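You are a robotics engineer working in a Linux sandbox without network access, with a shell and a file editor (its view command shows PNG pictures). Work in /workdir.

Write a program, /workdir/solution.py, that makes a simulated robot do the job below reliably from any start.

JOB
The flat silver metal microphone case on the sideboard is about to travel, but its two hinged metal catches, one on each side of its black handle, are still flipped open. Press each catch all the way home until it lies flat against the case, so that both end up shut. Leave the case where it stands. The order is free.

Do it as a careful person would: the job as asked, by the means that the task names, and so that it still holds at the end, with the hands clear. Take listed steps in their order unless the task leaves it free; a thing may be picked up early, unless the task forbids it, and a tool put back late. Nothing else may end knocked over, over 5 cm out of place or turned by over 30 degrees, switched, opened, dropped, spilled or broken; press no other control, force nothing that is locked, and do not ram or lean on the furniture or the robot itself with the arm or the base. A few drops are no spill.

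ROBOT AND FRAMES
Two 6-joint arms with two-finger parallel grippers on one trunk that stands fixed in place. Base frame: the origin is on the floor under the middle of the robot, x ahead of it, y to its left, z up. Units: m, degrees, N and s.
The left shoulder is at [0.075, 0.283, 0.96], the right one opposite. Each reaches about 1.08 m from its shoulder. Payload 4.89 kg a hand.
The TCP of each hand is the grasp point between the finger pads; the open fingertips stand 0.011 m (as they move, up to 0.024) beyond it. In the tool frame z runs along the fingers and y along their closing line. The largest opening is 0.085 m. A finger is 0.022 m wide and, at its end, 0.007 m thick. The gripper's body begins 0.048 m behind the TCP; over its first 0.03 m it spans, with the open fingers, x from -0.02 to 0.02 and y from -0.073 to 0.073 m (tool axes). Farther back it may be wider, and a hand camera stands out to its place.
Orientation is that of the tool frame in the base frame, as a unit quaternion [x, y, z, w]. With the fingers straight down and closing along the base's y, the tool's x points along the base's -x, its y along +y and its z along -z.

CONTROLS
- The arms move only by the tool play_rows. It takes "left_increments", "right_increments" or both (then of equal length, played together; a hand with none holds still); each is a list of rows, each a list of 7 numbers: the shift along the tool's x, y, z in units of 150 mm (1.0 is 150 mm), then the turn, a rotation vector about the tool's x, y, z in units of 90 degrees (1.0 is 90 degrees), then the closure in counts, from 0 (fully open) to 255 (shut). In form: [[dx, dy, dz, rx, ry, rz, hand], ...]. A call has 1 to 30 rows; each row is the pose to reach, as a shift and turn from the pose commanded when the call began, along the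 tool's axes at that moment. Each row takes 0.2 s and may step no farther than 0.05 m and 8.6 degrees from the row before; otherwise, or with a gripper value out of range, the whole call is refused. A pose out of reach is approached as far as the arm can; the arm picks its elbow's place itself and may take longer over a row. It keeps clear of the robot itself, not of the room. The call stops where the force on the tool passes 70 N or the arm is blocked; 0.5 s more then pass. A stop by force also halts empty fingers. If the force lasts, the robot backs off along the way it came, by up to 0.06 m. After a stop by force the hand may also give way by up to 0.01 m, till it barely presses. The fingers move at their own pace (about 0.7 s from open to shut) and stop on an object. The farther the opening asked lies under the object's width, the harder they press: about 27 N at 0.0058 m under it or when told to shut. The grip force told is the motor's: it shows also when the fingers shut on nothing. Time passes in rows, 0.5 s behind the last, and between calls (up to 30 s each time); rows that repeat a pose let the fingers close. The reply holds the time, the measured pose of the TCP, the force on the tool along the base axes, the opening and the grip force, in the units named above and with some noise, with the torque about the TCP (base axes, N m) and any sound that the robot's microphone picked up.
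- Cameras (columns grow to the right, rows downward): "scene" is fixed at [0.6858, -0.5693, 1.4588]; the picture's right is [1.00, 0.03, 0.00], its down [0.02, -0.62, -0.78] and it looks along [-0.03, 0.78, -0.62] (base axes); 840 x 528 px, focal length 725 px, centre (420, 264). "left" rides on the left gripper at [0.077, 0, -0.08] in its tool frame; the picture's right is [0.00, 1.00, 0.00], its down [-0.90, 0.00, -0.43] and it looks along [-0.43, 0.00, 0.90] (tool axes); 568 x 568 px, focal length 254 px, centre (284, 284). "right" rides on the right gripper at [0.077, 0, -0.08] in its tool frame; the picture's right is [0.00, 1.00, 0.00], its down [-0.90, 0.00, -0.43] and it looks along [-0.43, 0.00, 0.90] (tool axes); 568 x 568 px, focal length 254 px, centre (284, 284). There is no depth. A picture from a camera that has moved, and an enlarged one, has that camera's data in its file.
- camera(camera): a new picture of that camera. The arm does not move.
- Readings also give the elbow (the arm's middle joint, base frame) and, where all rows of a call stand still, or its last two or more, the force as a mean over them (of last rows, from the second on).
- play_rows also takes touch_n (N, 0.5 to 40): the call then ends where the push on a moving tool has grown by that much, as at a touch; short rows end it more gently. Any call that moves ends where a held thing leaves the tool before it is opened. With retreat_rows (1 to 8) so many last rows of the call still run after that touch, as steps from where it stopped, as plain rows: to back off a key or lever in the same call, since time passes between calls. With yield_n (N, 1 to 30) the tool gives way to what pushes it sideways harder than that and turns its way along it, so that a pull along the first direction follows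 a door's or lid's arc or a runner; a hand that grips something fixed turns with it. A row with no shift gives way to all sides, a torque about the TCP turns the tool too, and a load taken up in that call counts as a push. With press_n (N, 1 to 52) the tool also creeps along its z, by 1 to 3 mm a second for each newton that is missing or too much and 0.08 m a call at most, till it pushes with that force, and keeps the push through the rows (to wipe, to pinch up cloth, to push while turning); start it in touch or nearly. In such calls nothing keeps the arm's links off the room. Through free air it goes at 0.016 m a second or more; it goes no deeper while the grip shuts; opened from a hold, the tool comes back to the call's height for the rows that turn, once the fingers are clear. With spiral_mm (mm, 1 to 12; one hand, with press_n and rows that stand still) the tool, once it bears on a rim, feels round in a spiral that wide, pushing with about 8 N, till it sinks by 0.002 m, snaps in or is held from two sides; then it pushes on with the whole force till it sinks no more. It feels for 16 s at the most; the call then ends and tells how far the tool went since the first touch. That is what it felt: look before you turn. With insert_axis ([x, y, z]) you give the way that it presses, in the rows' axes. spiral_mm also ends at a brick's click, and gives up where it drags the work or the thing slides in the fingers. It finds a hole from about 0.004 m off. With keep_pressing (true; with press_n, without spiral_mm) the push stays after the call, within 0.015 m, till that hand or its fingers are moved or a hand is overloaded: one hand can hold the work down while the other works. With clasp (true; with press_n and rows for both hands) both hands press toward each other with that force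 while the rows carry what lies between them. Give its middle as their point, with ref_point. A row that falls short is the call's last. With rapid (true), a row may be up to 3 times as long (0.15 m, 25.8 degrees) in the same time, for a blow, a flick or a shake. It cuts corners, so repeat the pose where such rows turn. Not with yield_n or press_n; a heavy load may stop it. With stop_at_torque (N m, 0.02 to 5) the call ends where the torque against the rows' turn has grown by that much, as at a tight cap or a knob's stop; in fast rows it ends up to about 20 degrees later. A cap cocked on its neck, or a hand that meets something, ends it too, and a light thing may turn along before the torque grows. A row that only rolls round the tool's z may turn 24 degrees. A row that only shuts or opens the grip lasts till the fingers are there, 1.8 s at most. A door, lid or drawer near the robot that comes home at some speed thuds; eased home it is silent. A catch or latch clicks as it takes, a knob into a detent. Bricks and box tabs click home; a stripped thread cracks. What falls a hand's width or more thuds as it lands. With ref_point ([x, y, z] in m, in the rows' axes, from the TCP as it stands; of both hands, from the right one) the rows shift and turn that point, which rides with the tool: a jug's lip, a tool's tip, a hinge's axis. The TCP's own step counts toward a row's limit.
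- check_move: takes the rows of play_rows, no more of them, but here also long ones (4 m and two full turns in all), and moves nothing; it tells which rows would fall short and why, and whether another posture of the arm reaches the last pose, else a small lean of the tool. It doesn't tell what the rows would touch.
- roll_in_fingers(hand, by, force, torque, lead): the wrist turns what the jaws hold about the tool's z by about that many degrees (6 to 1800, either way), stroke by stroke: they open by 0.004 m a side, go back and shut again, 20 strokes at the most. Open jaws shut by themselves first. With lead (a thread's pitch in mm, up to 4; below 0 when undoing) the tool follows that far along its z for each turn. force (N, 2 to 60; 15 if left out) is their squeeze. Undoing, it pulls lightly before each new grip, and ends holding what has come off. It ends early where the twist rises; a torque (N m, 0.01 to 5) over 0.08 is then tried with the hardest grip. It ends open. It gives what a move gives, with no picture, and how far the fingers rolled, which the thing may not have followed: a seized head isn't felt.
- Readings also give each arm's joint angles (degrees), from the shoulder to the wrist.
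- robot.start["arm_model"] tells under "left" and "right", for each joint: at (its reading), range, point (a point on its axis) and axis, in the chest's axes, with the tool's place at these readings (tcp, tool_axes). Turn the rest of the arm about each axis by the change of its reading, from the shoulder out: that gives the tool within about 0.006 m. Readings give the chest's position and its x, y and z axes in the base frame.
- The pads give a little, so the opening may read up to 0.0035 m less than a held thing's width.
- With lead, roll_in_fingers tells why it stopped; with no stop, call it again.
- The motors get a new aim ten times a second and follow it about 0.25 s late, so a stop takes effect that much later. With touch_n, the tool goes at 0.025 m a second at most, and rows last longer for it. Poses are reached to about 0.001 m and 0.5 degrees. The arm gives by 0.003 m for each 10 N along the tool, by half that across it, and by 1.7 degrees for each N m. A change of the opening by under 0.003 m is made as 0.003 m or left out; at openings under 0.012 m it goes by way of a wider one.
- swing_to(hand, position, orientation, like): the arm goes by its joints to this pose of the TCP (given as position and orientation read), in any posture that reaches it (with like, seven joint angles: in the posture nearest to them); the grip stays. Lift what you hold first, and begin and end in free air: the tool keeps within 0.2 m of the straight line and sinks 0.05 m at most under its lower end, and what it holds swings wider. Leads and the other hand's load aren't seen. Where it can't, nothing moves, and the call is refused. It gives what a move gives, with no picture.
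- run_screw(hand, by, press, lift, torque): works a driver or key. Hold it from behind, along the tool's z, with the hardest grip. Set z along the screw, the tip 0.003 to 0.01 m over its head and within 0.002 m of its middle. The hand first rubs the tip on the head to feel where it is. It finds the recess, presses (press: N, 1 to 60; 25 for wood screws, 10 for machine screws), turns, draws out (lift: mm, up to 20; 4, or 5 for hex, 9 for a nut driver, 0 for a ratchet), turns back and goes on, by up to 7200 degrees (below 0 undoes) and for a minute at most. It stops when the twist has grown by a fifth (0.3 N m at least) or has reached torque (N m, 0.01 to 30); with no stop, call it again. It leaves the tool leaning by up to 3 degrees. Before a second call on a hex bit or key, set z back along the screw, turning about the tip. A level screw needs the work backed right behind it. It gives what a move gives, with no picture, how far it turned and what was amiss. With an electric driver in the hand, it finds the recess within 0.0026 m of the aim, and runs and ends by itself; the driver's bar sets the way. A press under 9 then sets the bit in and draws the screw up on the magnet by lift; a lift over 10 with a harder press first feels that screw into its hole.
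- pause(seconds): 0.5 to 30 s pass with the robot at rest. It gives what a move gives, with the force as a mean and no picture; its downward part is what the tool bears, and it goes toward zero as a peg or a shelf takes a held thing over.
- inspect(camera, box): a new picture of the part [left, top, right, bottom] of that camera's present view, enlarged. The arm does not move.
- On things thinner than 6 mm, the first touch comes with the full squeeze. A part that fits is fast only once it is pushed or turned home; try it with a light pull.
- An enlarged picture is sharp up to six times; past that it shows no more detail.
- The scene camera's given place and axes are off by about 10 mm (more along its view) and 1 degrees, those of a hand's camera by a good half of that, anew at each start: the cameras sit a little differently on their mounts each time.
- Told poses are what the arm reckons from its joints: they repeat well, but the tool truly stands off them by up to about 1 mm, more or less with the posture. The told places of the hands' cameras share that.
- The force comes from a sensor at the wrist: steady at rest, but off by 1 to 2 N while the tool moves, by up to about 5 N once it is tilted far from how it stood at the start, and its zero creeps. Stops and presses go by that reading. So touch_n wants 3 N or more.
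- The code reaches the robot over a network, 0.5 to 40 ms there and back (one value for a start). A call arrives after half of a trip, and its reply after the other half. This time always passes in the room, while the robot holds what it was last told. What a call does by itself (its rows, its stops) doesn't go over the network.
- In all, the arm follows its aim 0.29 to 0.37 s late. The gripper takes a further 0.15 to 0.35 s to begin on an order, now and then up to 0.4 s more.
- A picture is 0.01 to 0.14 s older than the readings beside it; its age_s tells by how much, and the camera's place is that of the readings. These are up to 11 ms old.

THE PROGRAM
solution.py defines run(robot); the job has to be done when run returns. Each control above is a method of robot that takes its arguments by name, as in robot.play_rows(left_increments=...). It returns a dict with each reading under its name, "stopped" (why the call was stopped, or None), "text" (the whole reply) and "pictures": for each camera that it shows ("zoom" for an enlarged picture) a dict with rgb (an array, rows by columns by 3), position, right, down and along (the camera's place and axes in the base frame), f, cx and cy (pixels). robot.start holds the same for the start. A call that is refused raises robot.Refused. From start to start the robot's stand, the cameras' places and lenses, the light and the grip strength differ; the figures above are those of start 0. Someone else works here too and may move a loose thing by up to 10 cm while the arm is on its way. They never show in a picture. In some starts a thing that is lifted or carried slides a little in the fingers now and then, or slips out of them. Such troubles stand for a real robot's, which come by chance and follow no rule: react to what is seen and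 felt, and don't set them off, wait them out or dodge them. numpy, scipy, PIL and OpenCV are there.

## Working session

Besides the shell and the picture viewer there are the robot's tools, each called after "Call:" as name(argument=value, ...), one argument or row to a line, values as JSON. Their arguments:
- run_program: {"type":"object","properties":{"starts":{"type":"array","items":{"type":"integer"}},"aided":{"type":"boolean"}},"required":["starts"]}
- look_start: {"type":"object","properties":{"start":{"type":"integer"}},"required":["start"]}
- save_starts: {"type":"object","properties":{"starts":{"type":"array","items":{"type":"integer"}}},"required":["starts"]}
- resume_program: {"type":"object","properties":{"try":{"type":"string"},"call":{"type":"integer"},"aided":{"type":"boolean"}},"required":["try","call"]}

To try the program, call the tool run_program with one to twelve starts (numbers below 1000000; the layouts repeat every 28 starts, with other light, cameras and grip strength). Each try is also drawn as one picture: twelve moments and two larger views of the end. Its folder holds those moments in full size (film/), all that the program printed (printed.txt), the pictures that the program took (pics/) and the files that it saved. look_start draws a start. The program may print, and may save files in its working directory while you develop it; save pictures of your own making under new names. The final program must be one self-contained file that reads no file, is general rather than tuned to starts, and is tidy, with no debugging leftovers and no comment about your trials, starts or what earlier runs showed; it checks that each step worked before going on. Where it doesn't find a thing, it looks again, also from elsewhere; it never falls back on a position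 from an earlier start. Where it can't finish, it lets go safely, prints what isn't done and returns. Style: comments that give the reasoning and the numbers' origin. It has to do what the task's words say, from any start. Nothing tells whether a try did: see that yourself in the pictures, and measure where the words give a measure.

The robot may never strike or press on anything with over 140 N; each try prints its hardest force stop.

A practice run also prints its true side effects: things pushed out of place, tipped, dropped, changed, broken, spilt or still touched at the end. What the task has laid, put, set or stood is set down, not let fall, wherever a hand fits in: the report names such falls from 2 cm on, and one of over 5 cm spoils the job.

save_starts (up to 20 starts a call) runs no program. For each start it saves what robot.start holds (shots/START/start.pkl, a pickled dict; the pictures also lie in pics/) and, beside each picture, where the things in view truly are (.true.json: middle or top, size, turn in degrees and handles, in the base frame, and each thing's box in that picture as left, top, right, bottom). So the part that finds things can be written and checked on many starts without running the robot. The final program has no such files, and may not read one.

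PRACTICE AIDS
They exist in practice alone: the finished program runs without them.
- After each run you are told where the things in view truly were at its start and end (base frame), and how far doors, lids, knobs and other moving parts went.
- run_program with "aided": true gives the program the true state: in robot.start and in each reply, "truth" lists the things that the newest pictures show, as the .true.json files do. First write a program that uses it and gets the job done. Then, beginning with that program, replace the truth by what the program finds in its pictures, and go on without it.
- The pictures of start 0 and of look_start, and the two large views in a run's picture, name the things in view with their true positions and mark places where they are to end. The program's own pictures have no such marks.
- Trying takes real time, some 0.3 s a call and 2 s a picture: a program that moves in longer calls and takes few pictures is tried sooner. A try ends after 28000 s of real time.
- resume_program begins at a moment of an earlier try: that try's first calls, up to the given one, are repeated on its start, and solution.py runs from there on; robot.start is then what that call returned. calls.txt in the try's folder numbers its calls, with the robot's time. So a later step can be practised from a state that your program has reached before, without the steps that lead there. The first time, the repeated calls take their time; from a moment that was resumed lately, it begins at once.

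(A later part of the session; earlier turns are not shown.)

```bash
cd /workdir; cat > summ.py <<'E'
import json,pickle,numpy as np
for s in range(28):
    d=pickle.load(open(f'shots/{s}/start.pkl','rb'))
    T={}
    for c in ['scene','left','right']:
        for t in json.load(open(f'shots/{s}/pics/000_{c}.true.json'))['things']: T[t['name']]=t
    print(s,'L',d['left_position'],d['left_orientation'],'R',d['right_position'],d['right_orientation'],'scene',d['pictures']['scene']['position'],d['pictures']['scene']['along'], d['chest position'])
    for n,t in T.items():
        if 'microphone' in n: print('    ',{k:v for k,v in t.items() if k not in('box','moves')})
E
python3 summ.py
python3 -c "
from PIL import Image
for k in range(2):
  im=Image.new('RGB',(4*500,4*315))
  for i in range(14):
    s=k*14+i
    im.paste(Image.open(f'shots/{s}/pics/000_scene.png').resize((500,315)),((i%4)*500,(i//4)*315))
  im.save(f'm{k}.png')
"
```

```text
0 L [0.6937, 0.3548, 1.0464] [0.001, 1.0, 0.001, 0.001] R [0.5852, -0.2666, 1.1215] [0.0, 1.0, 0.0, 0.0] scene [ 0.6858 -0.5693  1.4588] [-0.0268  0.7806 -0.6245] [-0.0002, -0.0, 0.9599]
     {'name': 'microphone case left catch', 'centre': [0.672, 0.124, 0.85], 'handles': [[0.664, 0.141, 0.851]], 'axis': [-1.0, 0.0, 0.03], 'pivot': [0.671, 0.103, 0.849], 'now': 70.0, 'shut_open': [0.0, 70.0]}
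     {'name': 'microphone case right catch', 'centre': [0.673, -0.104, 0.851], 'handles': [[0.665, -0.087, 0.852]], 'axis': [-1.0, 0.0, 0.03], 'pivot': [0.672, -0.125, 0.85], 'now': 70.0, 'shut_open': [0.0, 70.0]}
     {'name': 'microphone case lid', 'centre': [0.822, -0.01, 0.9], 'handles': [[0.682, -0.011, 0.895]], 'axis': [0.0, 1.0, 0.0], 'pivot': [0.963, -0.01, 0.866], 'now': -0.0, 'shut_open': [0.0, 100.0]}
     {'name': 'microphone case', 'centre': [0.803, -0.011, 0.839], 'size': [0.38, 0.315, 0.064], 'yaw': -90.0, 'tilt': 2, 'foot_top_z': [0.8, 0.877]}
1 L [0.5267, 0.1912, 1.025] [0.0, 1.0, 0.0, 0.0] R [0.5639, -0.2397, 1.0581] [0.0, 1.0, 0.0, 0.0] scene [ 0.6719 -0.5827  1.3577] [-0.1405  0.8095 -0.57  ] [0.0001, 0.0001, 0.9601]
     {'name': 'microphone case left catch', 'centre': [0.722, 0.074, 0.85], 'handles': [[0.714, 0.091, 0.851]], 'axis': [-1.0, 0.0, 0.03], 'pivot': [0.721, 0.053, 0.849], 'now': 70.0, 'shut_open': [0.0, 70.0]}
     {'name': 'microphone case right catch', 'centre': [0.723, -0.154, 0.851], 'handles': [[0.715, -0.137, 0.852]], 'axis': [-1.0, 0.0, 0.03], 'pivot': [0.722, -0.175, 0.85], 'now': 70.0, 'shut_open': [0.0, 70.0]}
     {'name': 'microphone case lid', 'centre': [0.872, -0.06, 0.9], 'handles': [[0.732, -0.061, 0.895]], 'axis': [0.0, 1.0, 0.0], 'pivot': [1.013, -0.06, 0.866], 'now': -0.0, 'shut_open': [0.0, 100.0]}
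     {'name': 'microphone case', 'centre': [0.853, -0.061, 0.839], 'size': [0.38, 0.315, 0.064], 'yaw': -90.0, 'tilt': 2, 'foot_top_z': [0.8, 0.877]}
2 L [0.6157, 0.24, 1.052] [0.001, 1.0, 0.001, 0.0] R [0.6452, -0.2513, 1.07] [0.001, 1.0, 0.0, 0.0] scene [ 0.8064 -0.3505  1.5633] [-0.244   0.5054 -0.8276] [0.0001, -0.0001, 0.9599]
     {'name': 'microphone case left catch', 'centre': [0.722, 0.124, 0.85], 'handles': [[0.714, 0.141, 0.851]], 'axis': [-1.0, 0.0, 0.03], 'pivot': [0.721, 0.103, 0.849], 'now': 70.0, 'shut_open': [0.0, 70.0]}
     {'name': 'microphone case right catch', 'centre': [0.723, -0.104, 0.851], 'handles': [[0.715, -0.087, 0.852]], 'axis': [-1.0, 0.0, 0.03], 'pivot': [0.722, -0.125, 0.85], 'now': 70.0, 'shut_open': [0.0, 70.0]}
     {'name': 'microphone case lid', 'centre': [0.872, -0.01, 0.9], 'handles': [[0.732, -0.011, 0.895]], 'axis': [0.0, 1.0, 0.0], 'pivot': [1.013, -0.01, 0.866], 'now': -0.0, 'shut_open': [0.0, 100.0]}
     {'name': 'microphone case', 'centre': [0.853, -0.011, 0.839], 'size': [0.38, 0.315, 0.064], 'yaw': -90.0, 'tilt': 2, 'foot_top_z': [0.8, 0.877]}
3 L [0.6042, 0.2877, 1.0693] [0.001, 1.0, -0.001, 0.001] R [0.5177, -0.2148, 1.1249] [0.0, 1.0, 0.0, 0.001] scene [ 0.6884 -0.5093  1.4408] [-0.2251  0.7164 -0.6603] [-0.0, -0.0001, 0.9599]
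     {'name': 'microphone case left catch', 'centre': [0.672, 0.124, 0.85], 'handles': [[0.664, 0.141, 0.851]], 'axis': [-1.0, 0.0, 0.03], 'pivot': [0.671, 0.103, 0.849], 'now': 70.0, 'shut_open': [0.0, 70.0]}
     {'name': 'microphone case right catch', 'centre': [0.673, -0.104, 0.851], 'handles': [[0.665, -0.087, 0.852]], 'axis': [-1.0, 0.0, 0.03], 'pivot': [0.672, -0.125, 0.85], 'now': 70.0, 'shut_open': [0.0, 70.0]}
     {'name': 'microphone case lid', 'centre': [0.822, -0.01, 0.9], 'handles': [[0.682, -0.011, 0.895]], 'axis': [0.0, 1.0, 0.0], 'pivot': [0.963, -0.01, 0.866], 'now': -0.0, 'shut_open': [0.0, 100.0]}
     {'name': 'microphone case', 'centre': [0.803, -0.011, 0.839], 'size': [0.38, 0.315, 0.064], 'yaw': -90.0, 'tilt': 2, 'foot_top_z': [0.8, 0.877]}
4 L [0.6324, 0.1973, 1.0911] [0.0, 1.0, 0.0, 0.0] R [0.522, -0.2035, 1.1215] [0.0, 1.0, 0.001, 0.001] scene [ 0.4837 -0.5155  1.4339] [ 0.2135  0.7371 -0.6412] [-0.0, 0.0001, 0.96]
     {'name': 'microphone case left catch', 'centre': [0.722, 0.074, 0.85], 'handles': [[0.714, 0.091, 0.851]], 'axis': [-1.0, 0.0, 0.03], 'pivot': [0.721, 0.053, 0.849], 'now': 70.0, 'shut_open': [0.0, 70.0]}
     {'name': 'microphone case right catch', 'centre': [0.723, -0.154, 0.851], 'handles': [[0.715, -0.137, 0.852]], 'axis': [-1.0, 0.0, 0.03], 'pivot': [0.722, -0.175, 0.85], 'now': 70.0, 'shut_open': [0.0, 70.0]}
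     {'name': 'microphone case lid', 'centre': [0.872, -0.06, 0.9], 'handles': [[0.732, -0.061, 0.895]], 'axis': [0.0, 1.0, 0.0], 'pivot': [1.013, -0.06, 0.866], 'now': -0.0, 'shut_open': [0.0, 100.0]}
     {'name': 'microphone case', 'centre': [0.853, -0.061, 0.839], 'size': [0.38, 0.315, 0.064], 'yaw': -90.0, 'tilt': 2, 'foot_top_z': [0.8, 0.877]}
5 L [0.6344, 0.2278, 1.0855] [0.0, 1.0, 0.0, 0.0] R [0.5219, -0.2048, 1.128] [0.001, 1.0, 0.001, 0.001] scene [ 0.3461 -0.8796  1.4892] [ 0.2464  0.8519 -0.4621] [0.0001, -0.0, 0.96]
     {'name': 'microphone case left catch', 'centre': [0.722, 0.124, 0.85], 'handles': [[0.714, 0.141, 0.851]], 'axis': [-1.0, 0.0, 0.03], 'pivot': [0.721, 0.103, 0.849], 'now': 70.0, 'shut_open': [0.0, 70.0]}
     {'name': 'microphone case right catch', 'centre': [0.723, -0.104, 0.851], 'handles': [[0.715, -0.087, 0.852]], 'axis': [-1.0, 0.0, 0.03], 'pivot': [0.722, -0.125, 0.85], 'now': 70.0, 'shut_open': [0.0, 70.0]}
     {'name': 'microphone case lid', 'centre': [0.872, -0.01, 0.9], 'handles': [[0.732, -0.011, 0.895]], 'axis': [0.0, 1.0, 0.0], 'pivot': [1.013, -0.01, 0.866], 'now': -0.0, 'shut_open': [0.0, 100.0]}
     {'name': 'microphone case', 'centre': [0.853, -0.011, 0.839], 'size': [0.38, 0.315, 0.064], 'yaw': -90.0, 'tilt': 2, 'foot_top_z': [0.8, 0.877]}
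6 L [0.5388, 0.3067, 1.0299] [0.0, 1.0, 0.0, 0.0] R [0.6135, -0.2139, 1.0844] [0.0, 1.0, 0.0, 0.0] scene [ 0.2353 -0.2669  1.5645] [ 0.4808  0.4271 -0.7658] [-0.0001, 0.0, 0.9599]
     {'name': 'microphone case left catch', 'centre': [0.672, 0.124, 0.85], 'handles': [[0.664, 0.141, 0.851]], 'axis': [-1.0, 0.0, 0.03], 'pivot': [0.671, 0.103, 0.849], 'now': 70.0, 'shut_open': [0.0, 70.0]}
     {'name': 'microphone case right catch', 'centre': [0.673, -0.104, 0.851], 'handles': [[0.665, -0.087, 0.852]], 'axis': [-1.0, 0.0, 0.03], 'pivot': [0.672, -0.125, 0.85], 'now': 70.0, 'shut_open': [0.0, 70.0]}
     {'name': 'microphone case lid', 'centre': [0.822, -0.01, 0.9], 'handles': [[0.682, -0.011, 0.895]], 'axis': [0.0, 1.0, 0.0], 'pivot': [0.963, -0.01, 0.866], 'now': -0.0, 'shut_open': [0.0, 100.0]}
     {'name': 'microphone case', 'centre': [0.803, -0.011, 0.839], 'size': [0.38, 0.315, 0.064], 'yaw': -90.0, 'tilt': 2, 'foot_top_z': [0.8, 0.877]}
7 L [0.5932, 0.268, 1.0581] [0.001, 1.0, 0.0, 0.0] R [0.6174, -0.2744, 1.0739] [0.001, 1.0, 0.0, 0.001] scene [0.7209 0.5173 1.4746] [-0.0059 -0.7605 -0.6493] [0.0001, -0.0001, 0.96]
     {'name': 'microphone case left catch', 'centre': [0.722, 0.074, 0.85], 'handles': [[0.714, 0.091, 0.851]], 'axis': [-1.0, 0.0, 0.03], 'pivot': [0.721, 0.053, 0.849], 'now': 70.0, 'shut_open': [0.0, 70.0]}
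     {'name': 'microphone case right catch', 'centre': [0.723, -0.154, 0.851], 'handles': [[0.715, -0.137, 0.852]], 'axis': [-1.0, 0.0, 0.03], 'pivot': [0.722, -0.175, 0.85], 'now': 70.0, 'shut_open': [0.0, 70.0]}
     {'name': 'microphone case lid', 'centre': [0.872, -0.06, 0.9], 'handles': [[0.732, -0.061, 0.895]], 'axis': [0.0, 1.0, 0.0], 'pivot': [1.013, -0.06, 0.866], 'now': -0.0, 'shut_open': [0.0, 100.0]}
     {'name': 'microphone case', 'centre': [0.853, -0.061, 0.839], 'size': [0.38, 0.315, 0.064], 'yaw': -90.0, 'tilt': 2, 'foot_top_z': [0.8, 0.877]}
8 L [0.5287, 0.1854, 1.0853] [0.001, 1.0, -0.001, 0.0] R [0.5803, -0.2627, 1.1278] [0.001, 1.0, 0.0, 0.001] scene [ 0.5839 -0.4638  1.5459] [ 0.016   0.6617 -0.7496] [0.0001, 0.0, 0.9601]
     {'name': 'microphone case left catch', 'centre': [0.722, 0.124, 0.85], 'handles': [[0.714, 0.141, 0.851]], 'axis': [-1.0, 0.0, 0.03], 'pivot': [0.721, 0.103, 0.849], 'now': 70.0, 'shut_open': [0.0, 70.0]}
     {'name': 'microphone case right catch', 'centre': [0.723, -0.104, 0.851], 'handles': [[0.715, -0.087, 0.852]], 'axis': [-1.0, 0.0, 0.03], 'pivot': [0.722, -0.125, 0.85], 'now': 70.0, 'shut_open': [0.0, 70.0]}
     {'name': 'microphone case lid', 'centre': [0.872, -0.01, 0.9], 'handles': [[0.732, -0.011, 0.895]], 'axis': [0.0, 1.0, 0.0], 'pivot': [1.013, -0.01, 0.866], 'now': -0.0, 'shut_open': [0.0, 100.0]}
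9 L [0.635, 0.3214, 1.0243] [0.0, 1.0, 0.0, 0.0] R [0.5375, -0.159, 1.0888] [0.001, 1.0, 0.0, 0.0] scene [ 0.2197 -0.2863  1.505 ] [ 0.5035  0.5012 -0.7038] [-0.0, -0.0001, 0.96]
     {'name': 'microphone case left catch', 'centre': [0.672, 0.124, 0.85], 'handles': [[0.664, 0.141, 0.851]], 'axis': [-1.0, 0.0, 0.03], 'pivot': [0.671, 0.103, 0.849], 'now': 70.0, 'shut_open': [0.0, 70.0]}
     {'name': 'microphone case right catch', 'centre': [0.673, -0.104, 0.851], 'handles': [[0.665, -0.087, 0.852]], 'axis': [-1.0, 0.0, 0.03], 'pivot': [0.672, -0.125, 0.85], 'now': 70.0, 'shut_open': [0.0, 70.0]}
     {'name': 'microphone case lid', 'centre': [0.822, -0.01, 0.9], 'handles': [[0.682, -0.011, 0.895]], 'axis': [0.0, 1.0, 0.0], 'pivot': [0.963, -0.01, 0.866], 'now': -0.0, 'shut_open': [0.0, 100.0]}
     {'name': 'microphone case', 'centre': [0.803, -0.011, 0.839], 'size': [0.38, 0.315, 0.064], 'yaw': -90.0, 'tilt': 2, 'foot_top_z': [0.8, 0.877]}
10 L [0.6039, 0.2059, 1.0843] [0.0, 1.0, -0.001, 0.001] R [0.524, -0.198, 1.1286] [0.001, 1.0, 0.001, 0.001] scene [ 0.7069 -0.5791  1.3424] [-0.1697  0.814  -0.5555] [0.0002, 0.0, 0.96]
     {'name': 'microphone case left catch', 'centre': [0.722, 0.074, 0.85], 'handles': [[0.714, 0.091, 0.851]], 'axis': [-1.0, 0.0, 0.03], 'pivot': [0.721, 0.053, 0.849], 'now': 70.0, 'shut_open': [0.0, 70.0]}
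     {'name': 'microphone case right catch', 'centre': [0.723, -0.154, 0.851], 'handles': [[0.715, -0.137, 0.852]], 'axis': [-1.0, 0.0, 0.03], 'pivot': [0.722, -0.175, 0.85], 'now': 70.0, 'shut_open': [0.0, 70.0]}
     {'name': 'microphone case lid', 'centre': [0.872, -0.06, 0.9], 'handles': [[0.732, -0.061, 0.895]], 'axis': [0.0, 1.0, 0.0], 'pivot': [1.013, -0.06, 0.866], 'now': -0.0, 'shut_open': [0.0, 100.0]}
11 L [0.5636, 0.3005, 1.0883] [0.0, 1.0, 0.001, 0.0] R [0.5132, -0.2241, 1.0242] [0.001, 1.0, 0.0, 0.0] scene [ 0.6869 -0.5288  1.4208] [-0.1448  0.7631 -0.6298] [0.0, -0.0001, 0.9599]
     {'name': 'microphone case left catch', 'centre': [0.722, 0.124, 0.85], 'handles': [[0.714, 0.141, 0.851]], 'axis': [-1.0, 0.0, 0.03], 'pivot': [0.721, 0.103, 0.849], 'now': 70.0, 'shut_open': [0.0, 70.0]}
     {'name': 'microphone case right catch', 'centre': [0.723, -0.104, 0.851], 'handles': [[0.715, -0.087, 0.852]], 'axis': [-1.0, 0.0, 0.03], 'pivot': [0.722, -0.125, 0.85], 'now': 70.0, 'shut_open': [0.0, 70.0]}
     {'name': 'microphone case lid', 'centre': [0.872, -0.01, 0.9], 'handles': [[0.732, -0.011, 0.895]], 'axis': [0.0, 1.0, 0.0], 'pivot': [1.013, -0.01, 0.866], 'now': -0.0, 'shut_open': [0.0, 100.0]}
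12 L [0.5753, 0.2312, 1.0969] [0.0, 1.0, 0.0, 0.0] R [0.4999, -0.2532, 1.0302] [0.0, 1.0, 0.0, 0.0] scene [ 0.6987 -0.5825  1.3833] [-0.1755  0.7842 -0.5951] [-0.0, -0.0, 0.9602]
     {'name': 'microphone case left catch', 'centre': [0.722, 0.075, 0.85], 'handles': [[0.714, 0.092, 0.851]], 'axis': [-1.0, 0.0, 0.03], 'pivot': [0.721, 0.053, 0.849], 'now': 70.0, 'shut_open': [0.0, 70.0]}
     {'name': 'microphone case right catch', 'centre': [0.723, -0.153, 0.851], 'handles': [[0.715, -0.136, 0.852]], 'axis': [-1.0, 0.0, 0.03], 'pivot': [0.722, -0.175, 0.85], 'now': 70.0, 'shut_open': [0.0, 70.0]}
     {'name': 'microphone case lid', 'centre': [0.872, -0.06, 0.9], 'handles': [[0.732, -0.061, 0.895]], 'axis': [0.0, 1.0, 0.0], 'pivot': [1.013, -0.06, 0.866], 'now': -0.0, 'shut_open': [0.0, 100.0]}
13 L [0.6533, 0.2658, 1.0848] [0.001, 1.0, 0.002, 0.001] R [0.5864, -0.1725, 1.1291] [0.001, 1.0, 0.0, 0.0] scene [ 0.727  -0.5217  1.3664] [-0.2256  0.7775 -0.5871] [0.0001, 0.0001, 0.9599]
     {'name': 'microphone case left catch', 'centre': [0.722, 0.124, 0.85], 'handles': [[0.714, 0.141, 0.851]], 'axis': [-1.0, 0.0, 0.03], 'pivot': [0.721, 0.103, 0.849], 'now': 70.0, 'shut_open': [0.0, 70.0]}
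     {'name': 'microphone case right catch', 'centre': [0.723, -0.104, 0.851], 'handles': [[0.715, -0.087, 0.852]], 'axis': [-1.0, 0.0, 0.03], 'pivot': [0.722, -0.125, 0.85], 'now': 70.0, 'shut_open': [0.0, 70.0]}
     {'name': 'microphone case lid', 'centre': [0.872, -0.01, 0.9], 'handles': [[0.732, -0.011, 0.895]], 'axis': [0.0, 1.0, 0.0], 'pivot': [1.013, -0.01, 0.866], 'now': -0.0, 'shut_open': [0.0, 100.0]}
     {'name': 'microphone case', 'centre': [0.853, -0.011, 0.839], 'size': [0.38, 0.315, 0.064], 'yaw': -90.0, 'tilt': 2, 'foot_top_z': [0.8, 0.877]}
14 L [0.5271, 0.191, 1.0877] [0.0, 1.0, 0.0, 0.0] R [0.5909, -0.2258, 1.1186] [0.0, 1.0, 0.0, -0.001] scene [ 0.2428 -0.3145  1.4934] [ 0.5633  0.4655 -0.6827] [-0.0, 0.0001, 0.9601]
     {'name': 'microphone case left catch', 'centre': [0.722, 0.074, 0.85], 'handles': [[0.714, 0.091, 0.851]], 'axis': [-1.0, 0.0, 0.03], 'pivot': [0.721, 0.053, 0.849], 'now': 70.0, 'shut_open': [0.0, 70.0]}
     {'name': 'microphone case right catch', 'centre': [0.723, -0.154, 0.851], 'handles': [[0.715, -0.137, 0.852]], 'axis': [-1.0, 0.0, 0.03], 'pivot': [0.722, -0.175, 0.85], 'now': 70.0, 'shut_open': [0.0, 70.0]}
     {'name': 'microphone case lid', 'centre': [0.872, -0.06, 0.9], 'handles': [[0.732, -0.061, 0.895]], 'axis': [0.0, 1.0, 0.0], 'pivot': [1.013, -0.06, 0.866], 'now': -0.0, 'shut_open': [0.0, 100.0]}
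     {'name': 'microphone case', 'centre': [0.853, -0.061, 0.839], 'size': [0.38, 0.315, 0.064], 'yaw': -90.0, 'tilt': 2, 'foot_top_z': [0.8, 0.877]}
15 L [0.6088, 0.279, 1.1227] [0.0, 1.0, 0.0, 0.0] R [0.6158, -0.1961, 1.0503] [-0.001, 1.0, 0.001, 0.0] scene [0.622  0.6492 1.3511] [-0.0479 -0.8673 -0.4954] [-0.0002, 0.0001, 0.9601]
     {'name': 'microphone case left catch', 'centre': [0.722, 0.124, 0.85], 'handles': [[0.714, 0.141, 0.851]], 'axis': [-1.0, 0.0, 0.03], 'pivot': [0.721, 0.103, 0.849], 'now': 70.0, 'shut_open': [0.0, 70.0]}
     {'name': 'microphone case right catch', 'centre': [0.723, -0.104, 0.851], 'handles': [[0.715, -0.087, 0.852]], 'axis': [-1.0, 0.0, 0.03], 'pivot': [0.722, -0.125, 0.85], 'now': 70.0, 'shut_open': [0.0, 70.0]}
     {'name': 'microphone case lid', 'centre': [0.872, -0.01, 0.9], 'handles': [[0.732, -0.011, 0.895]], 'axis': [0.0, 1.0, 0.0], 'pivot': [1.013, -0.01, 0.866], 'now': -0.0, 'shut_open': [0.0, 100.0]}
     {'name': 'microphone case', 'centre': [0.853, -0.011, 0.839], 'size': [0.38, 0.315, 0.064], 'yaw': -90.0, 'tilt': 2, 'foot_top_z': [0.8, 0.877]}
16 L [0.6609, 0.3091, 1.0266] [0.001, 1.0, -0.001, 0.001] R [0.6755, -0.2781, 1.0405] [0.001, 1.0, 0.0, 0.0] scene [0.2981 0.3953 1.5628] [ 0.4703 -0.517  -0.7152] [0.0001, 0.0001, 0.9601]
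     {'name': 'microphone case left catch', 'centre': [0.722, 0.074, 0.85], 'handles': [[0.714, 0.091, 0.851]], 'axis': [-1.0, 0.0, 0.03], 'pivot': [0.721, 0.053, 0.849], 'now': 70.0, 'shut_open': [0.0, 70.0]}
     {'name': 'microphone case right catch', 'centre': [0.723, -0.154, 0.851], 'handles': [[0.715, -0.137, 0.852]], 'axis': [-1.0, 0.0, 0.03], 'pivot': [0.722, -0.175, 0.85], 'now': 70.0, 'shut_open': [0.0, 70.0]}
     {'name': 'microphone case lid', 'centre': [0.872, -0.06, 0.9], 'handles': [[0.732, -0.061, 0.895]], 'axis': [0.0, 1.0, 0.0], 'pivot': [1.013, -0.06, 0.866], 'now': -0.0, 'shut_open': [0.0, 100.0]}
     {'name': 'microphone case', 'centre': [0.853, -0.061, 0.839], 'size': [0.38, 0.315, 0.064], 'yaw': -90.0, 'tilt': 2, 'foot_top_z': [0.8, 0.877]}
17 L [0.5251, 0.1946, 1.0824] [0.001, 1.0, -0.001, -0.001] R [0.5121, -0.2272, 1.1008] [0.001, 1.0, 0.0, 0.0] scene [ 0.6572 -0.4189  1.5457] [-0.102   0.6041 -0.7904] [0.0001, 0.0002, 0.9599]
     {'name': 'microphone case left catch', 'centre': [0.722, 0.124, 0.85], 'handles': [[0.714, 0.141, 0.851]], 'axis': [-1.0, 0.0, 0.03], 'pivot': [0.721, 0.103, 0.849], 'now': 70.0, 'shut_open': [0.0, 70.0]}
     {'name': 'microphone case right catch', 'centre': [0.723, -0.104, 0.851], 'handles': [[0.715, -0.087, 0.852]], 'axis': [-1.0, 0.0, 0.03], 'pivot': [0.722, -0.125, 0.85], 'now': 70.0, 'shut_open': [0.0, 70.0]}
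     {'name': 'microphone case lid', 'centre': [0.872, -0.01, 0.9], 'handles': [[0.732, -0.011, 0.895]], 'axis': [0.0, 1.0, 0.0], 'pivot': [1.013, -0.01, 0.866], 'now': -0.0, 'shut_open': [0.0, 100.0]}
18 L [0.6545, 0.2254, 1.0584] [0.0, 1.0, 0.0, 0.0] R [0.6512, -0.2616, 1.0269] [0.0, 1.0, 0.0, 0.0] scene [0.7688 0.5488 1.354 ] [-0.2762 -0.7785 -0.5636] [-0.0001, 0.0, 0.9599]
     {'name': 'microphone case left catch', 'centre': [0.722, 0.124, 0.85], 'handles': [[0.714, 0.141, 0.851]], 'axis': [-1.0, 0.0, 0.03], 'pivot': [0.721, 0.103, 0.849], 'now': 70.0, 'shut_open': [0.0, 70.0]}
     {'name': 'microphone case right catch', 'centre': [0.723, -0.104, 0.851], 'handles': [[0.715, -0.087, 0.852]], 'axis': [-1.0, 0.0, 0.03], 'pivot': [0.722, -0.125, 0.85], 'now': 70.0, 'shut_open': [0.0, 70.0]}
     {'name': 'microphone case lid', 'centre': [0.872, -0.01, 0.9], 'handles': [[0.732, -0.011, 0.895]], 'axis': [0.0, 1.0, 0.0], 'pivot': [1.013, -0.01, 0.866], 'now': -0.0, 'shut_open': [0.0, 100.0]}
     {'name': 'microphone case', 'centre': [0.853, -0.011, 0.839], 'size': [0.38, 0.315, 0.064], 'yaw': -90.0, 'tilt': 2, 'foot_top_z': [0.8, 0.877]}
19 L [0.581, 0.3348, 1.0525] [0.001, 1.0, 0.0, 0.0] R [0.5376, -0.1589, 1.0487] [0.001, 1.0, 0.0, 0.0] scene [ 0.8083 -0.7167  1.6539] [-0.2219  0.7055 -0.6731] [0.0, 0.0001, 0.9601]
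     {'name': 'microphone case left catch', 'centre': [0.722, 0.124, 0.85], 'handles': [[0.714, 0.141, 0.851]], 'axis': [-1.0, 0.0, 0.03], 'pivot': [0.721, 0.103, 0.849], 'now': 70.0, 'shut_open': [0.0, 70.0]}
     {'name': 'microphone case right catch', 'centre': [0.723, -0.104, 0.851], 'handles': [[0.715, -0.087, 0.852]], 'axis': [-1.0, 0.0, 0.03], 'pivot': [0.722, -0.125, 0.85], 'now': 70.0, 'shut_open': [0.0, 70.0]}
     {'name': 'microphone case lid', 'centre': [0.872, -0.01, 0.9], 'handles': [[0.732, -0.011, 0.895]], 'axis': [0.0, 1.0, 0.0], 'pivot': [1.013, -0.01, 0.866], 'now': -0.0, 'shut_open': [0.0, 100.0]}
     {'name': 'microphone case', 'centre': [0.853, -0.011, 0.839], 'size': [0.38, 0.315, 0.064], 'yaw': -90.0, 'tilt': 2, 'foot_top_z': [0.8, 0.877]}
20 L [0.6102, 0.2377, 1.046] [0.0, 1.0, 0.0, 0.0] R [0.6648, -0.2904, 1.0608] [0.0, 1.0, 0.0, 0.0] scene [ 0.4486 -0.6306  1.3518] [ 0.2294  0.8301 -0.5082] [-0.0, -0.0001, 0.96]
     {'name': 'microphone case left catch', 'centre': [0.722, 0.124, 0.85], 'handles': [[0.714, 0.141, 0.851]], 'axis': [-1.0, 0.0, 0.03], 'pivot': [0.721, 0.103, 0.849], 'now': 70.0, 'shut_open': [0.0, 70.0]}
     {'name': 'microphone case right catch', 'centre': [0.723, -0.104, 0.851], 'handles': [[0.715, -0.087, 0.852]], 'axis': [-1.0, 0.0, 0.03], 'pivot': [0.722, -0.125, 0.85], 'now': 70.0, 'shut_open': [0.0, 70.0]}
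     {'name': 'microphone case lid', 'centre': [0.872, -0.01, 0.9], 'handles': [[0.732, -0.011, 0.895]], 'axis': [0.0, 1.0, 0.0], 'pivot': [1.013, -0.01, 0.866], 'now': -0.0, 'shut_open': [0.0, 100.0]}
     {'name': 'microphone case', 'centre': [0.853, -0.011, 0.839], 'size': [0.38, 0.315, 0.064], 'yaw': -90.0, 'tilt': 2, 'foot_top_z': [0.8, 0.877]}
21 L [0.6599, 0.2856, 1.092] [0.0, 1.0, 0.0, 0.0] R [0.6395, -0.2946, 1.0241] [0.001, 1.0, 0.0, 0.001] scene [ 0.8258 -0.7786  1.7379] [-0.1832  0.7067 -0.6834] [0.0, 0.0, 0.9598]
     {'name': 'microphone case left catch', 'centre': [0.722, 0.124, 0.85], 'handles': [[0.714, 0.141, 0.851]], 'axis': [-1.0, 0.0, 0.03], 'pivot': [0.721, 0.103, 0.849], 'now': 70.0, 'shut_open': [0.0, 70.0]}
     {'name': 'microphone case right catch', 'centre': [0.723, -0.104, 0.851], 'handles': [[0.715, -0.087, 0.852]], 'axis': [-1.0, 0.0, 0.03], 'pivot': [0.722, -0.125, 0.85], 'now': 70.0, 'shut_open': [0.0, 70.0]}
     {'name': 'microphone case lid', 'centre': [0.872, -0.01, 0.9], 'handles': [[0.732, -0.011, 0.895]], 'axis': [0.0, 1.0, 0.0], 'pivot': [1.013, -0.01, 0.866], 'now': -0.0, 'shut_open': [0.0, 100.0]}
     {'name': 'microphone case', 'centre': [0.853, -0.011, 0.839], 'size': [0.38, 0.315, 0.064], 'yaw': -90.0, 'tilt': 2, 'foot_top_z': [0.8, 0.877]}
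22 L [0.6671, 0.3133, 1.0741] [0.001, 1.0, 0.0, 0.0] R [0.5197, -0.2099, 1.0383] [0.001, 1.0, 0.001, 0.0] scene [ 0.7688 -0.5058  1.4129] [-0.2639  0.7244 -0.6369] [-0.0001, -0.0001, 0.9598]
     {'name': 'microphone case left catch', 'centre': [0.722, 0.124, 0.85], 'handles': [[0.714, 0.141, 0.851]], 'axis': [-1.0, 0.0, 0.03], 'pivot': [0.721, 0.103, 0.849], 'now': 70.0, 'shut_open': [0.0, 70.0]}
     {'name': 'microphone case right catch', 'centre': [0.723, -0.104, 0.851], 'handles': [[0.715, -0.087, 0.852]], 'axis': [-1.0, 0.0, 0.03], 'pivot': [0.722, -0.125, 0.85], 'now': 70.0, 'shut_open': [0.0, 70.0]}
     {'name': 'microphone case lid', 'centre': [0.872, -0.01, 0.9], 'handles': [[0.732, -0.011, 0.895]], 'axis': [0.0, 1.0, 0.0], 'pivot': [1.013, -0.01, 0.866], 'now': -0.0, 'shut_open': [0.0, 100.0]}
23 L [0.5144, 0.2233, 1.1239] [0.001, 1.0, 0.0, 0.001] R [0.5247, -0.1955, 1.1023] [-0.001, 1.0, 0.003, 0.0] scene [0.7279 0.3905 1.5621] [-0.2163 -0.5483 -0.8078] [-0.0, -0.0001, 0.9601]
     {'name': 'microphone case left catch', 'centre': [0.722, 0.124, 0.85], 'handles': [[0.714, 0.141, 0.851]], 'axis': [-1.0, 0.0, 0.03], 'pivot': [0.721, 0.103, 0.849], 'now': 70.0, 'shut_open': [0.0, 70.0]}
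     {'name': 'microphone case right catch', 'centre': [0.723, -0.104, 0.851], 'handles': [[0.715, -0.087, 0.852]], 'axis': [-1.0, 0.0, 0.03], 'pivot': [0.722, -0.125, 0.85], 'now': 70.0, 'shut_open': [0.0, 70.0]}
     {'name': 'microphone case lid', 'centre': [0.872, -0.01, 0.9], 'handles': [[0.732, -0.011, 0.895]], 'axis': [0.0, 1.0, 0.0], 'pivot': [1.013, -0.01, 0.866], 'now': -0.0, 'shut_open': [0.0, 100.0]}
24 L [0.562, 0.2414, 1.0469] [0.0, 1.0, 0.0, 0.0] R [0.5021, -0.2482, 1.1131] [0.001, 1.0, 0.0, 0.001] scene [ 0.751  -0.3968  1.5801] [-0.2528  0.5215 -0.815 ] [0.0002, -0.0002, 0.96]
     {'name': 'microphone case left catch', 'centre': [0.722, 0.124, 0.85], 'handles': [[0.714, 0.141, 0.851]], 'axis': [-1.0, 0.0, 0.03], 'pivot': [0.721, 0.103, 0.849], 'now': 70.0, 'shut_open': [0.0, 70.0]}
     {'name': 'microphone case right catch', 'centre': [0.723, -0.104, 0.851], 'handles': [[0.715, -0.087, 0.852]], 'axis': [-1.0, 0.0, 0.03], 'pivot': [0.722, -0.125, 0.85], 'now': 70.0, 'shut_open': [0.0, 70.0]}
     {'name': 'microphone case lid', 'centre': [0.872, -0.01, 0.9], 'handles': [[0.732, -0.011, 0.895]], 'axis': [0.0, 1.0, 0.0], 'pivot': [1.013, -0.01, 0.866], 'now': -0.0, 'shut_open': [0.0, 100.0]}
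25 L [0.6404, 0.3423, 1.128] [0.001, 1.0, 0.0, 0.0] R [0.5348, -0.1682, 1.1161] [0.001, 1.0, 0.001, 0.001] scene [ 0.2447 -0.2828  1.5146] [ 0.541   0.4944 -0.6804] [-0.0001, 0.0001, 0.9602]
     {'name': 'microphone case left catch', 'centre': [0.722, 0.124, 0.85], 'handles': [[0.714, 0.141, 0.851]], 'axis': [-1.0, 0.0, 0.03], 'pivot': [0.721, 0.103, 0.849], 'now': 70.0, 'shut_open': [0.0, 70.0]}
     {'name': 'microphone case right catch', 'centre': [0.723, -0.104, 0.851], 'handles': [[0.715, -0.087, 0.852]], 'axis': [-1.0, 0.0, 0.03], 'pivot': [0.722, -0.125, 0.85], 'now': 70.0, 'shut_open': [0.0, 70.0]}
     {'name': 'microphone case lid', 'centre': [0.872, -0.01, 0.9], 'handles': [[0.732, -0.011, 0.895]], 'axis': [0.0, 1.0, 0.0], 'pivot': [1.013, -0.01, 0.866], 'now': -0.0, 'shut_open': [0.0, 100.0]}
26 L [0.5946, 0.3182, 1.0728] [0.0, 1.0, 0.0, 0.0] R [0.4987, -0.2553, 1.0921] [0.001, 1.0, 0.0, 0.0] scene [ 0.6449 -0.6025  1.3975] [-0.0909  0.8236 -0.5599] [-0.0, -0.0, 0.96]
     {'name': 'microphone case left catch', 'centre': [0.722, 0.124, 0.85], 'handles': [[0.714, 0.141, 0.851]], 'axis': [-1.0, 0.0, 0.03], 'pivot': [0.721, 0.103, 0.849], 'now': 70.0, 'shut_open': [0.0, 70.0]}
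     {'name': 'microphone case right catch', 'centre': [0.723, -0.104, 0.851], 'handles': [[0.715, -0.087, 0.852]], 'axis': [-1.0, 0.0, 0.03], 'pivot': [0.722, -0.125, 0.85], 'now': 70.0, 'shut_open': [0.0, 70.0]}
27 L [0.6276, 0.2338, 1.0566] [0.0, 1.0, 0.0, 0.0] R [0.5161, -0.218, 1.0706] [0.0, 1.0, 0.0, 0.0] scene [ 0.6465 -0.4271  1.523 ] [-0.0581  0.6381 -0.7677] [0.0, 0.0001, 0.96]
     {'name': 'microphone case left catch', 'centre': [0.722, 0.124, 0.85], 'handles': [[0.714, 0.141, 0.851]], 'axis': [-1.0, 0.0, 0.03], 'pivot': [0.721, 0.103, 0.849], 'now': 70.0, 'shut_open': [0.0, 70.0]}
     {'name': 'microphone case right catch', 'centre': [0.723, -0.104, 0.851], 'handles': [[0.715, -0.087, 0.852]], 'axis': [-1.0, 0.0, 0.03], 'pivot': [0.722, -0.125, 0.85], 'now': 70.0, 'shut_open': [0.0, 70.0]}
     {'name': 'microphone case lid', 'centre': [0.872, -0.01, 0.9], 'handles': [[0.732, -0.011, 0.895]], 'axis': [0.0, 1.0, 0.0], 'pivot': [1.013, -0.01, 0.866], 'now': -0.0, 'shut_open': [0.0, 100.0]}
     {'name': 'microphone case', 'centre': [0.853, -0.011, 0.839], 'size': [0.38, 0.315, 0.064], 'yaw': -90.0, 'tilt': 2, 'foot_top_z': [0.8, 0.877]}
```

View /workdir/m0.png

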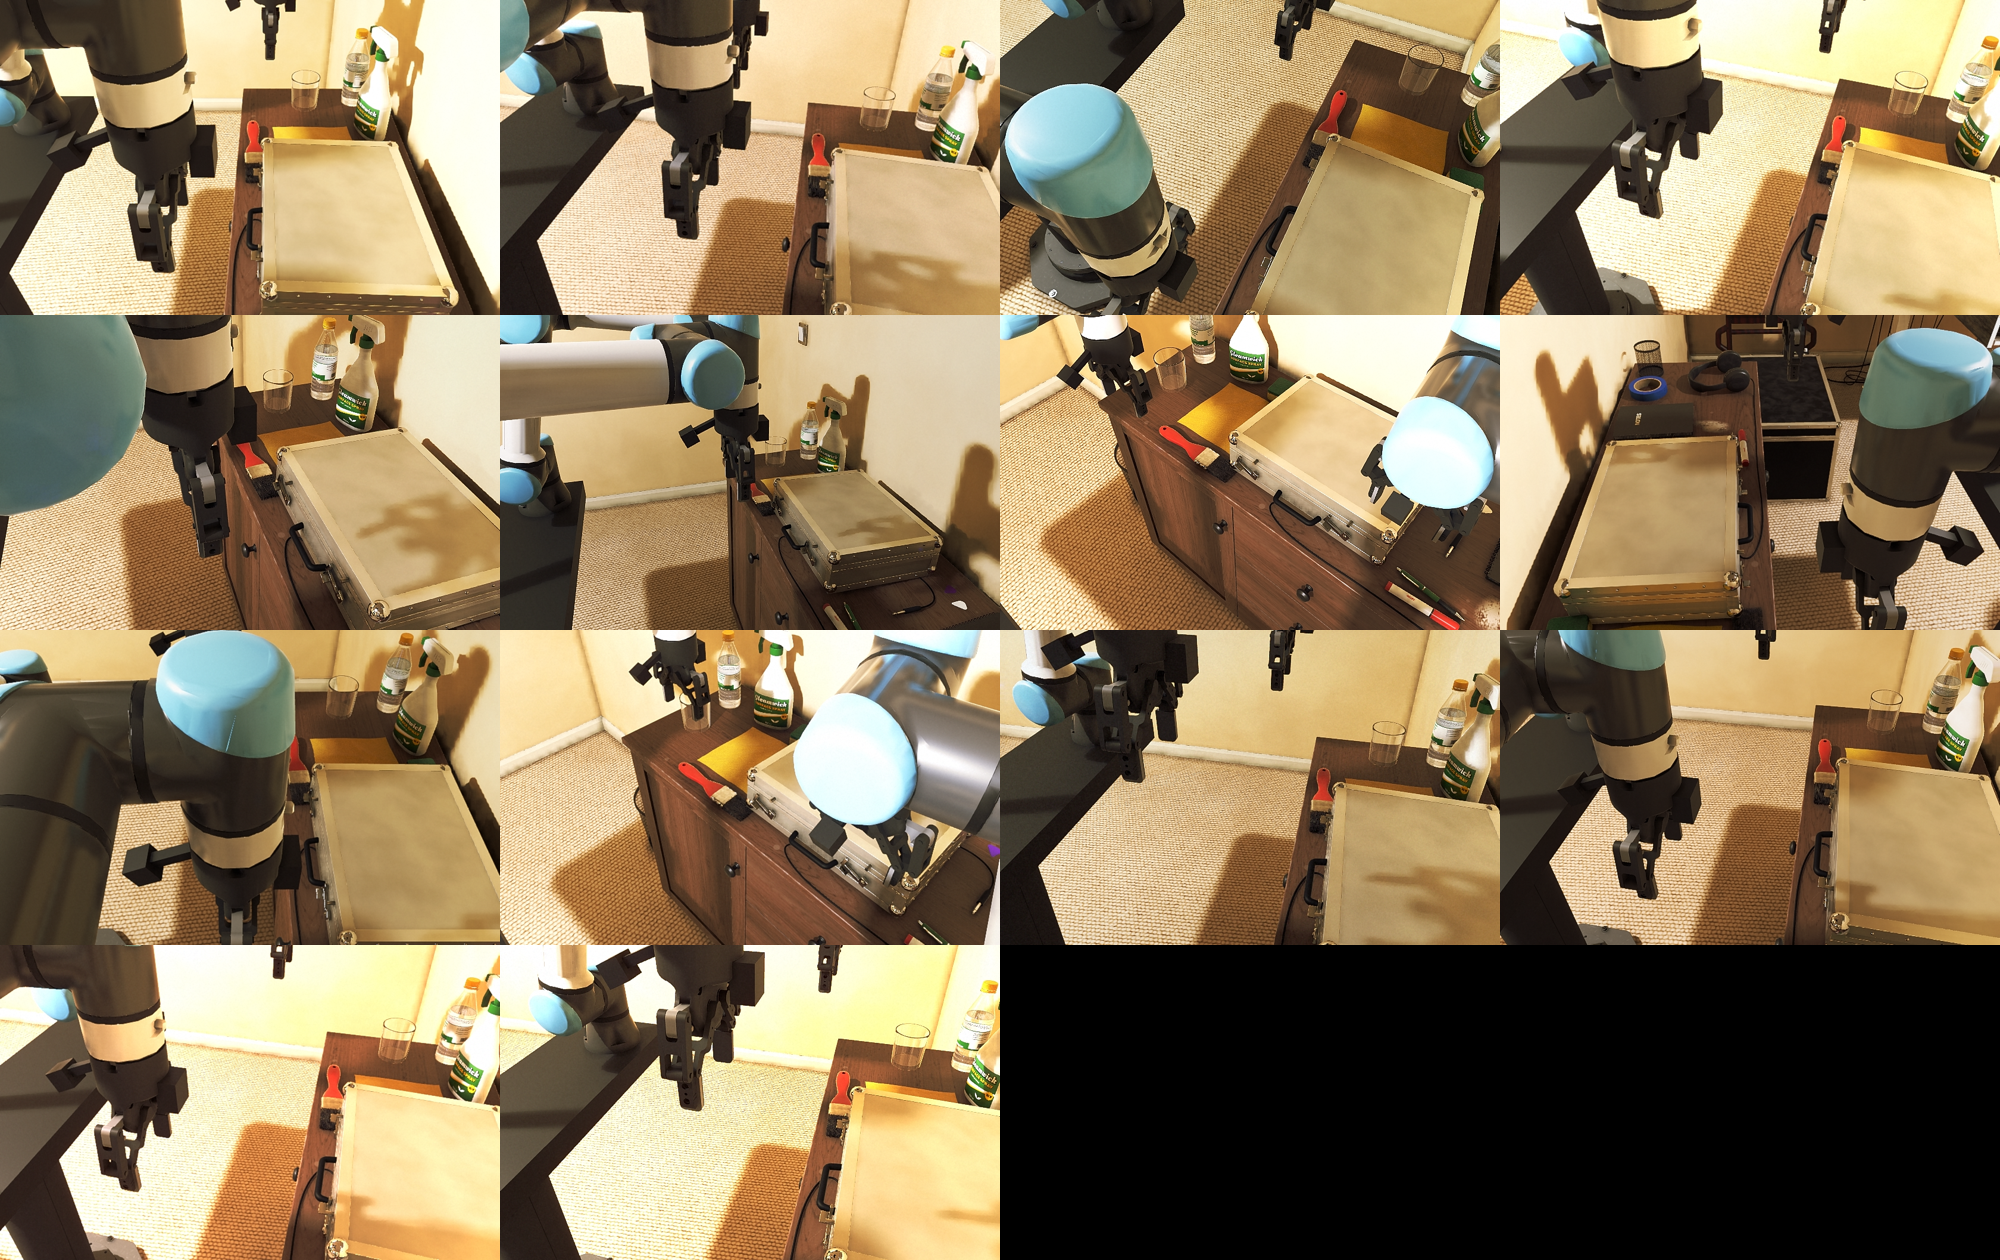

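View /workdir/m1.png

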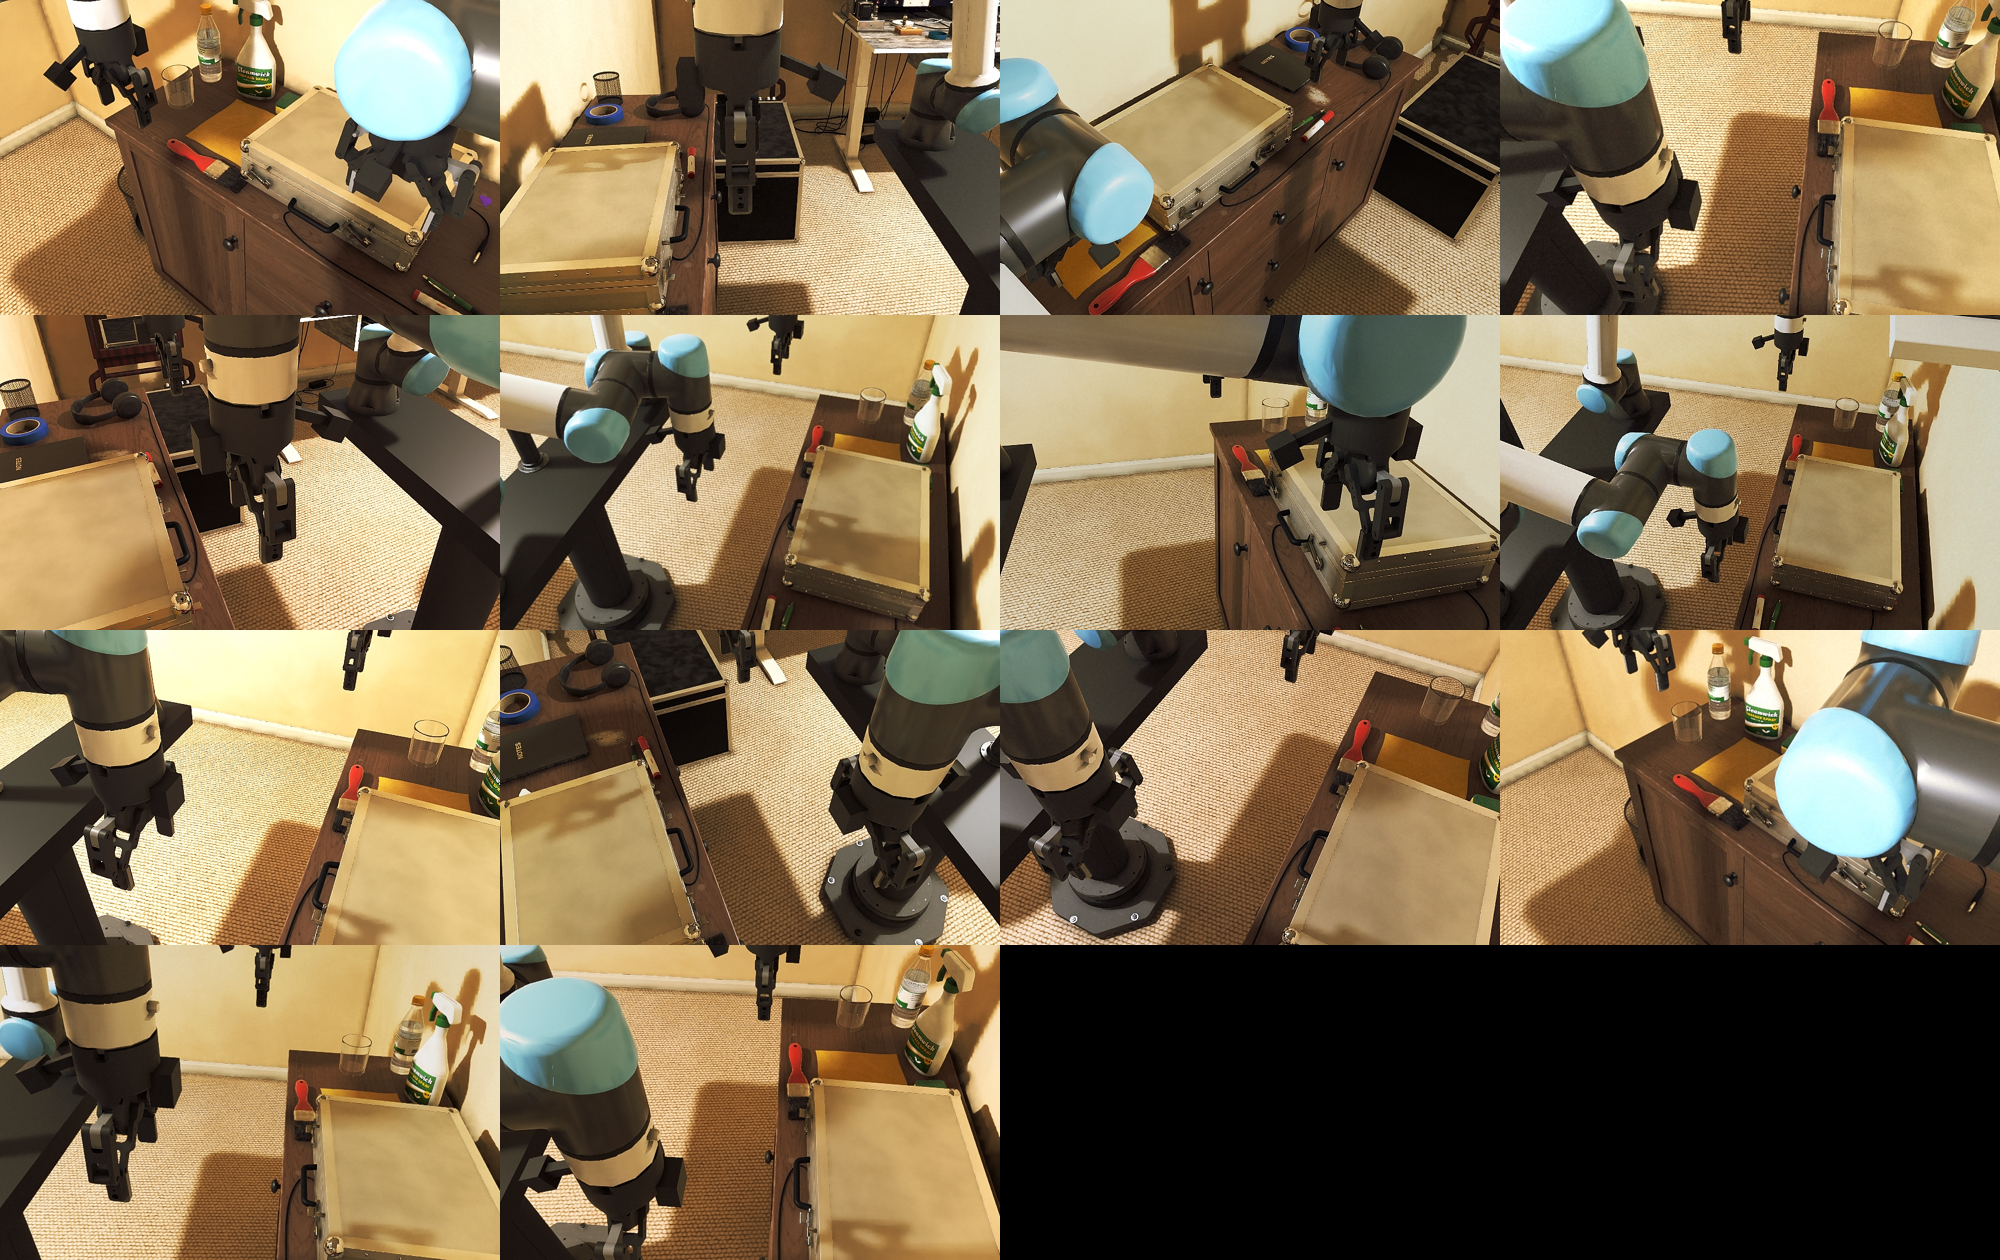

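```bash
cd /workdir; cat > lib.py <<'E'
import numpy as np, cv2, pickle
from scipy.spatial.transform import Rotation as Rot, Slerp

def tool_R(pitch, yaw=0.0, roll=0.0):
    """pitch: degrees below the horizontal of fingers; camera on top."""
    p=np.radians(pitch)
    z=np.array([np.cos(p),0,-np.sin(p)])
    y=np.array([0,-1.0,0])
    x=np.cross(y,z)
    R=np.column_stack([x,y,z])
    return Rot.from_euler('z',yaw,degrees=True).as_matrix()@R@Rot.from_euler('z',roll,degrees=True).as_matrix()

class Arm:
    def __init__(s,robot,hand):
        s.r=robot; s.h=hand; s.last=robot.start
        s.p=np.array(s.last[hand+'_position'],float)
        s.R=Rot.from_quat(s.last[hand+'_orientation']).as_matrix()
        s.g=0 if s.last[hand+'_width']>0.04 else 255
    def sync(s,rep):
        s.last=rep
        s.p=np.array(rep[s.h+'_position'],float)
        s.R=Rot.from_quat(rep[s.h+'_orientation']).as_matrix()
    def row(s,p,R):
        d=s.R.T@(p-s.p)/0.15
        rv=Rot.from_matrix(s.R.T@R).as_rotvec(degrees=True)/90
        return [*map(float,d),*map(float,rv),s.g]
    def path(s,pts,R=None,**kw):
        R=s.R if R is None else R
        rows=[s.row(np.array(p),R) for p in pts]
        rep=s.r.play_rows(**{s.h+'_increments':rows},**kw)
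        s.last=rep
        if rep['stopped']: s.sync(rep)
        else: s.p=np.array(pts[-1],float); s.R=R
        return rep
    def go(s,p,R=None,step=0.04,g=None,hold=0,**kw):
        p=np.array(p,float); R=s.R if R is None else R
        if g is not None: s.g=g
        rv=Rot.from_matrix(s.R.T@R).as_rotvec()
        n=max(1,int(np.ceil(max(np.linalg.norm(p-s.p)/step,np.degrees(np.linalg.norm(rv))/7.5))))
        poses=[(s.p+(p-s.p)*k/n,s.R@Rot.from_rotvec(rv*k/n).as_matrix()) for k in range(1,n+1)]
        poses+=[poses[-1]]*hold
        for i in range(0,len(poses),30):
            ch=poses[i:i+30]
            rep=s.r.play_rows(**{s.h+'_increments':[s.row(*q) for q in ch]},**kw)
            s.last=rep
            if rep['stopped']:
                print('STOP',rep['stopped']); s.sync(rep); return rep
            s.p,s.R=ch[-1]
        return rep
E
python3 -c "
from lib import *
print(tool_R(90)); print(tool_R(30)); print(tool_R(30,roll=180))"

```

```text
[[ 1.000000e+00  0.000000e+00  6.123234e-17]
 [ 0.000000e+00 -1.000000e+00  0.000000e+00]
 [ 6.123234e-17  0.000000e+00 -1.000000e+00]]
[[ 0.5        0.         0.8660254]
 [ 0.        -1.         0.       ]
 [ 0.8660254  0.        -0.5      ]]
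[[-5.00000000e-01 -6.12323400e-17  8.66025404e-01]
 [-1.22464680e-16  1.00000000e+00  0.00000000e+00]
 [-8.66025404e-01 -1.06057524e-16 -5.00000000e-01]]
```

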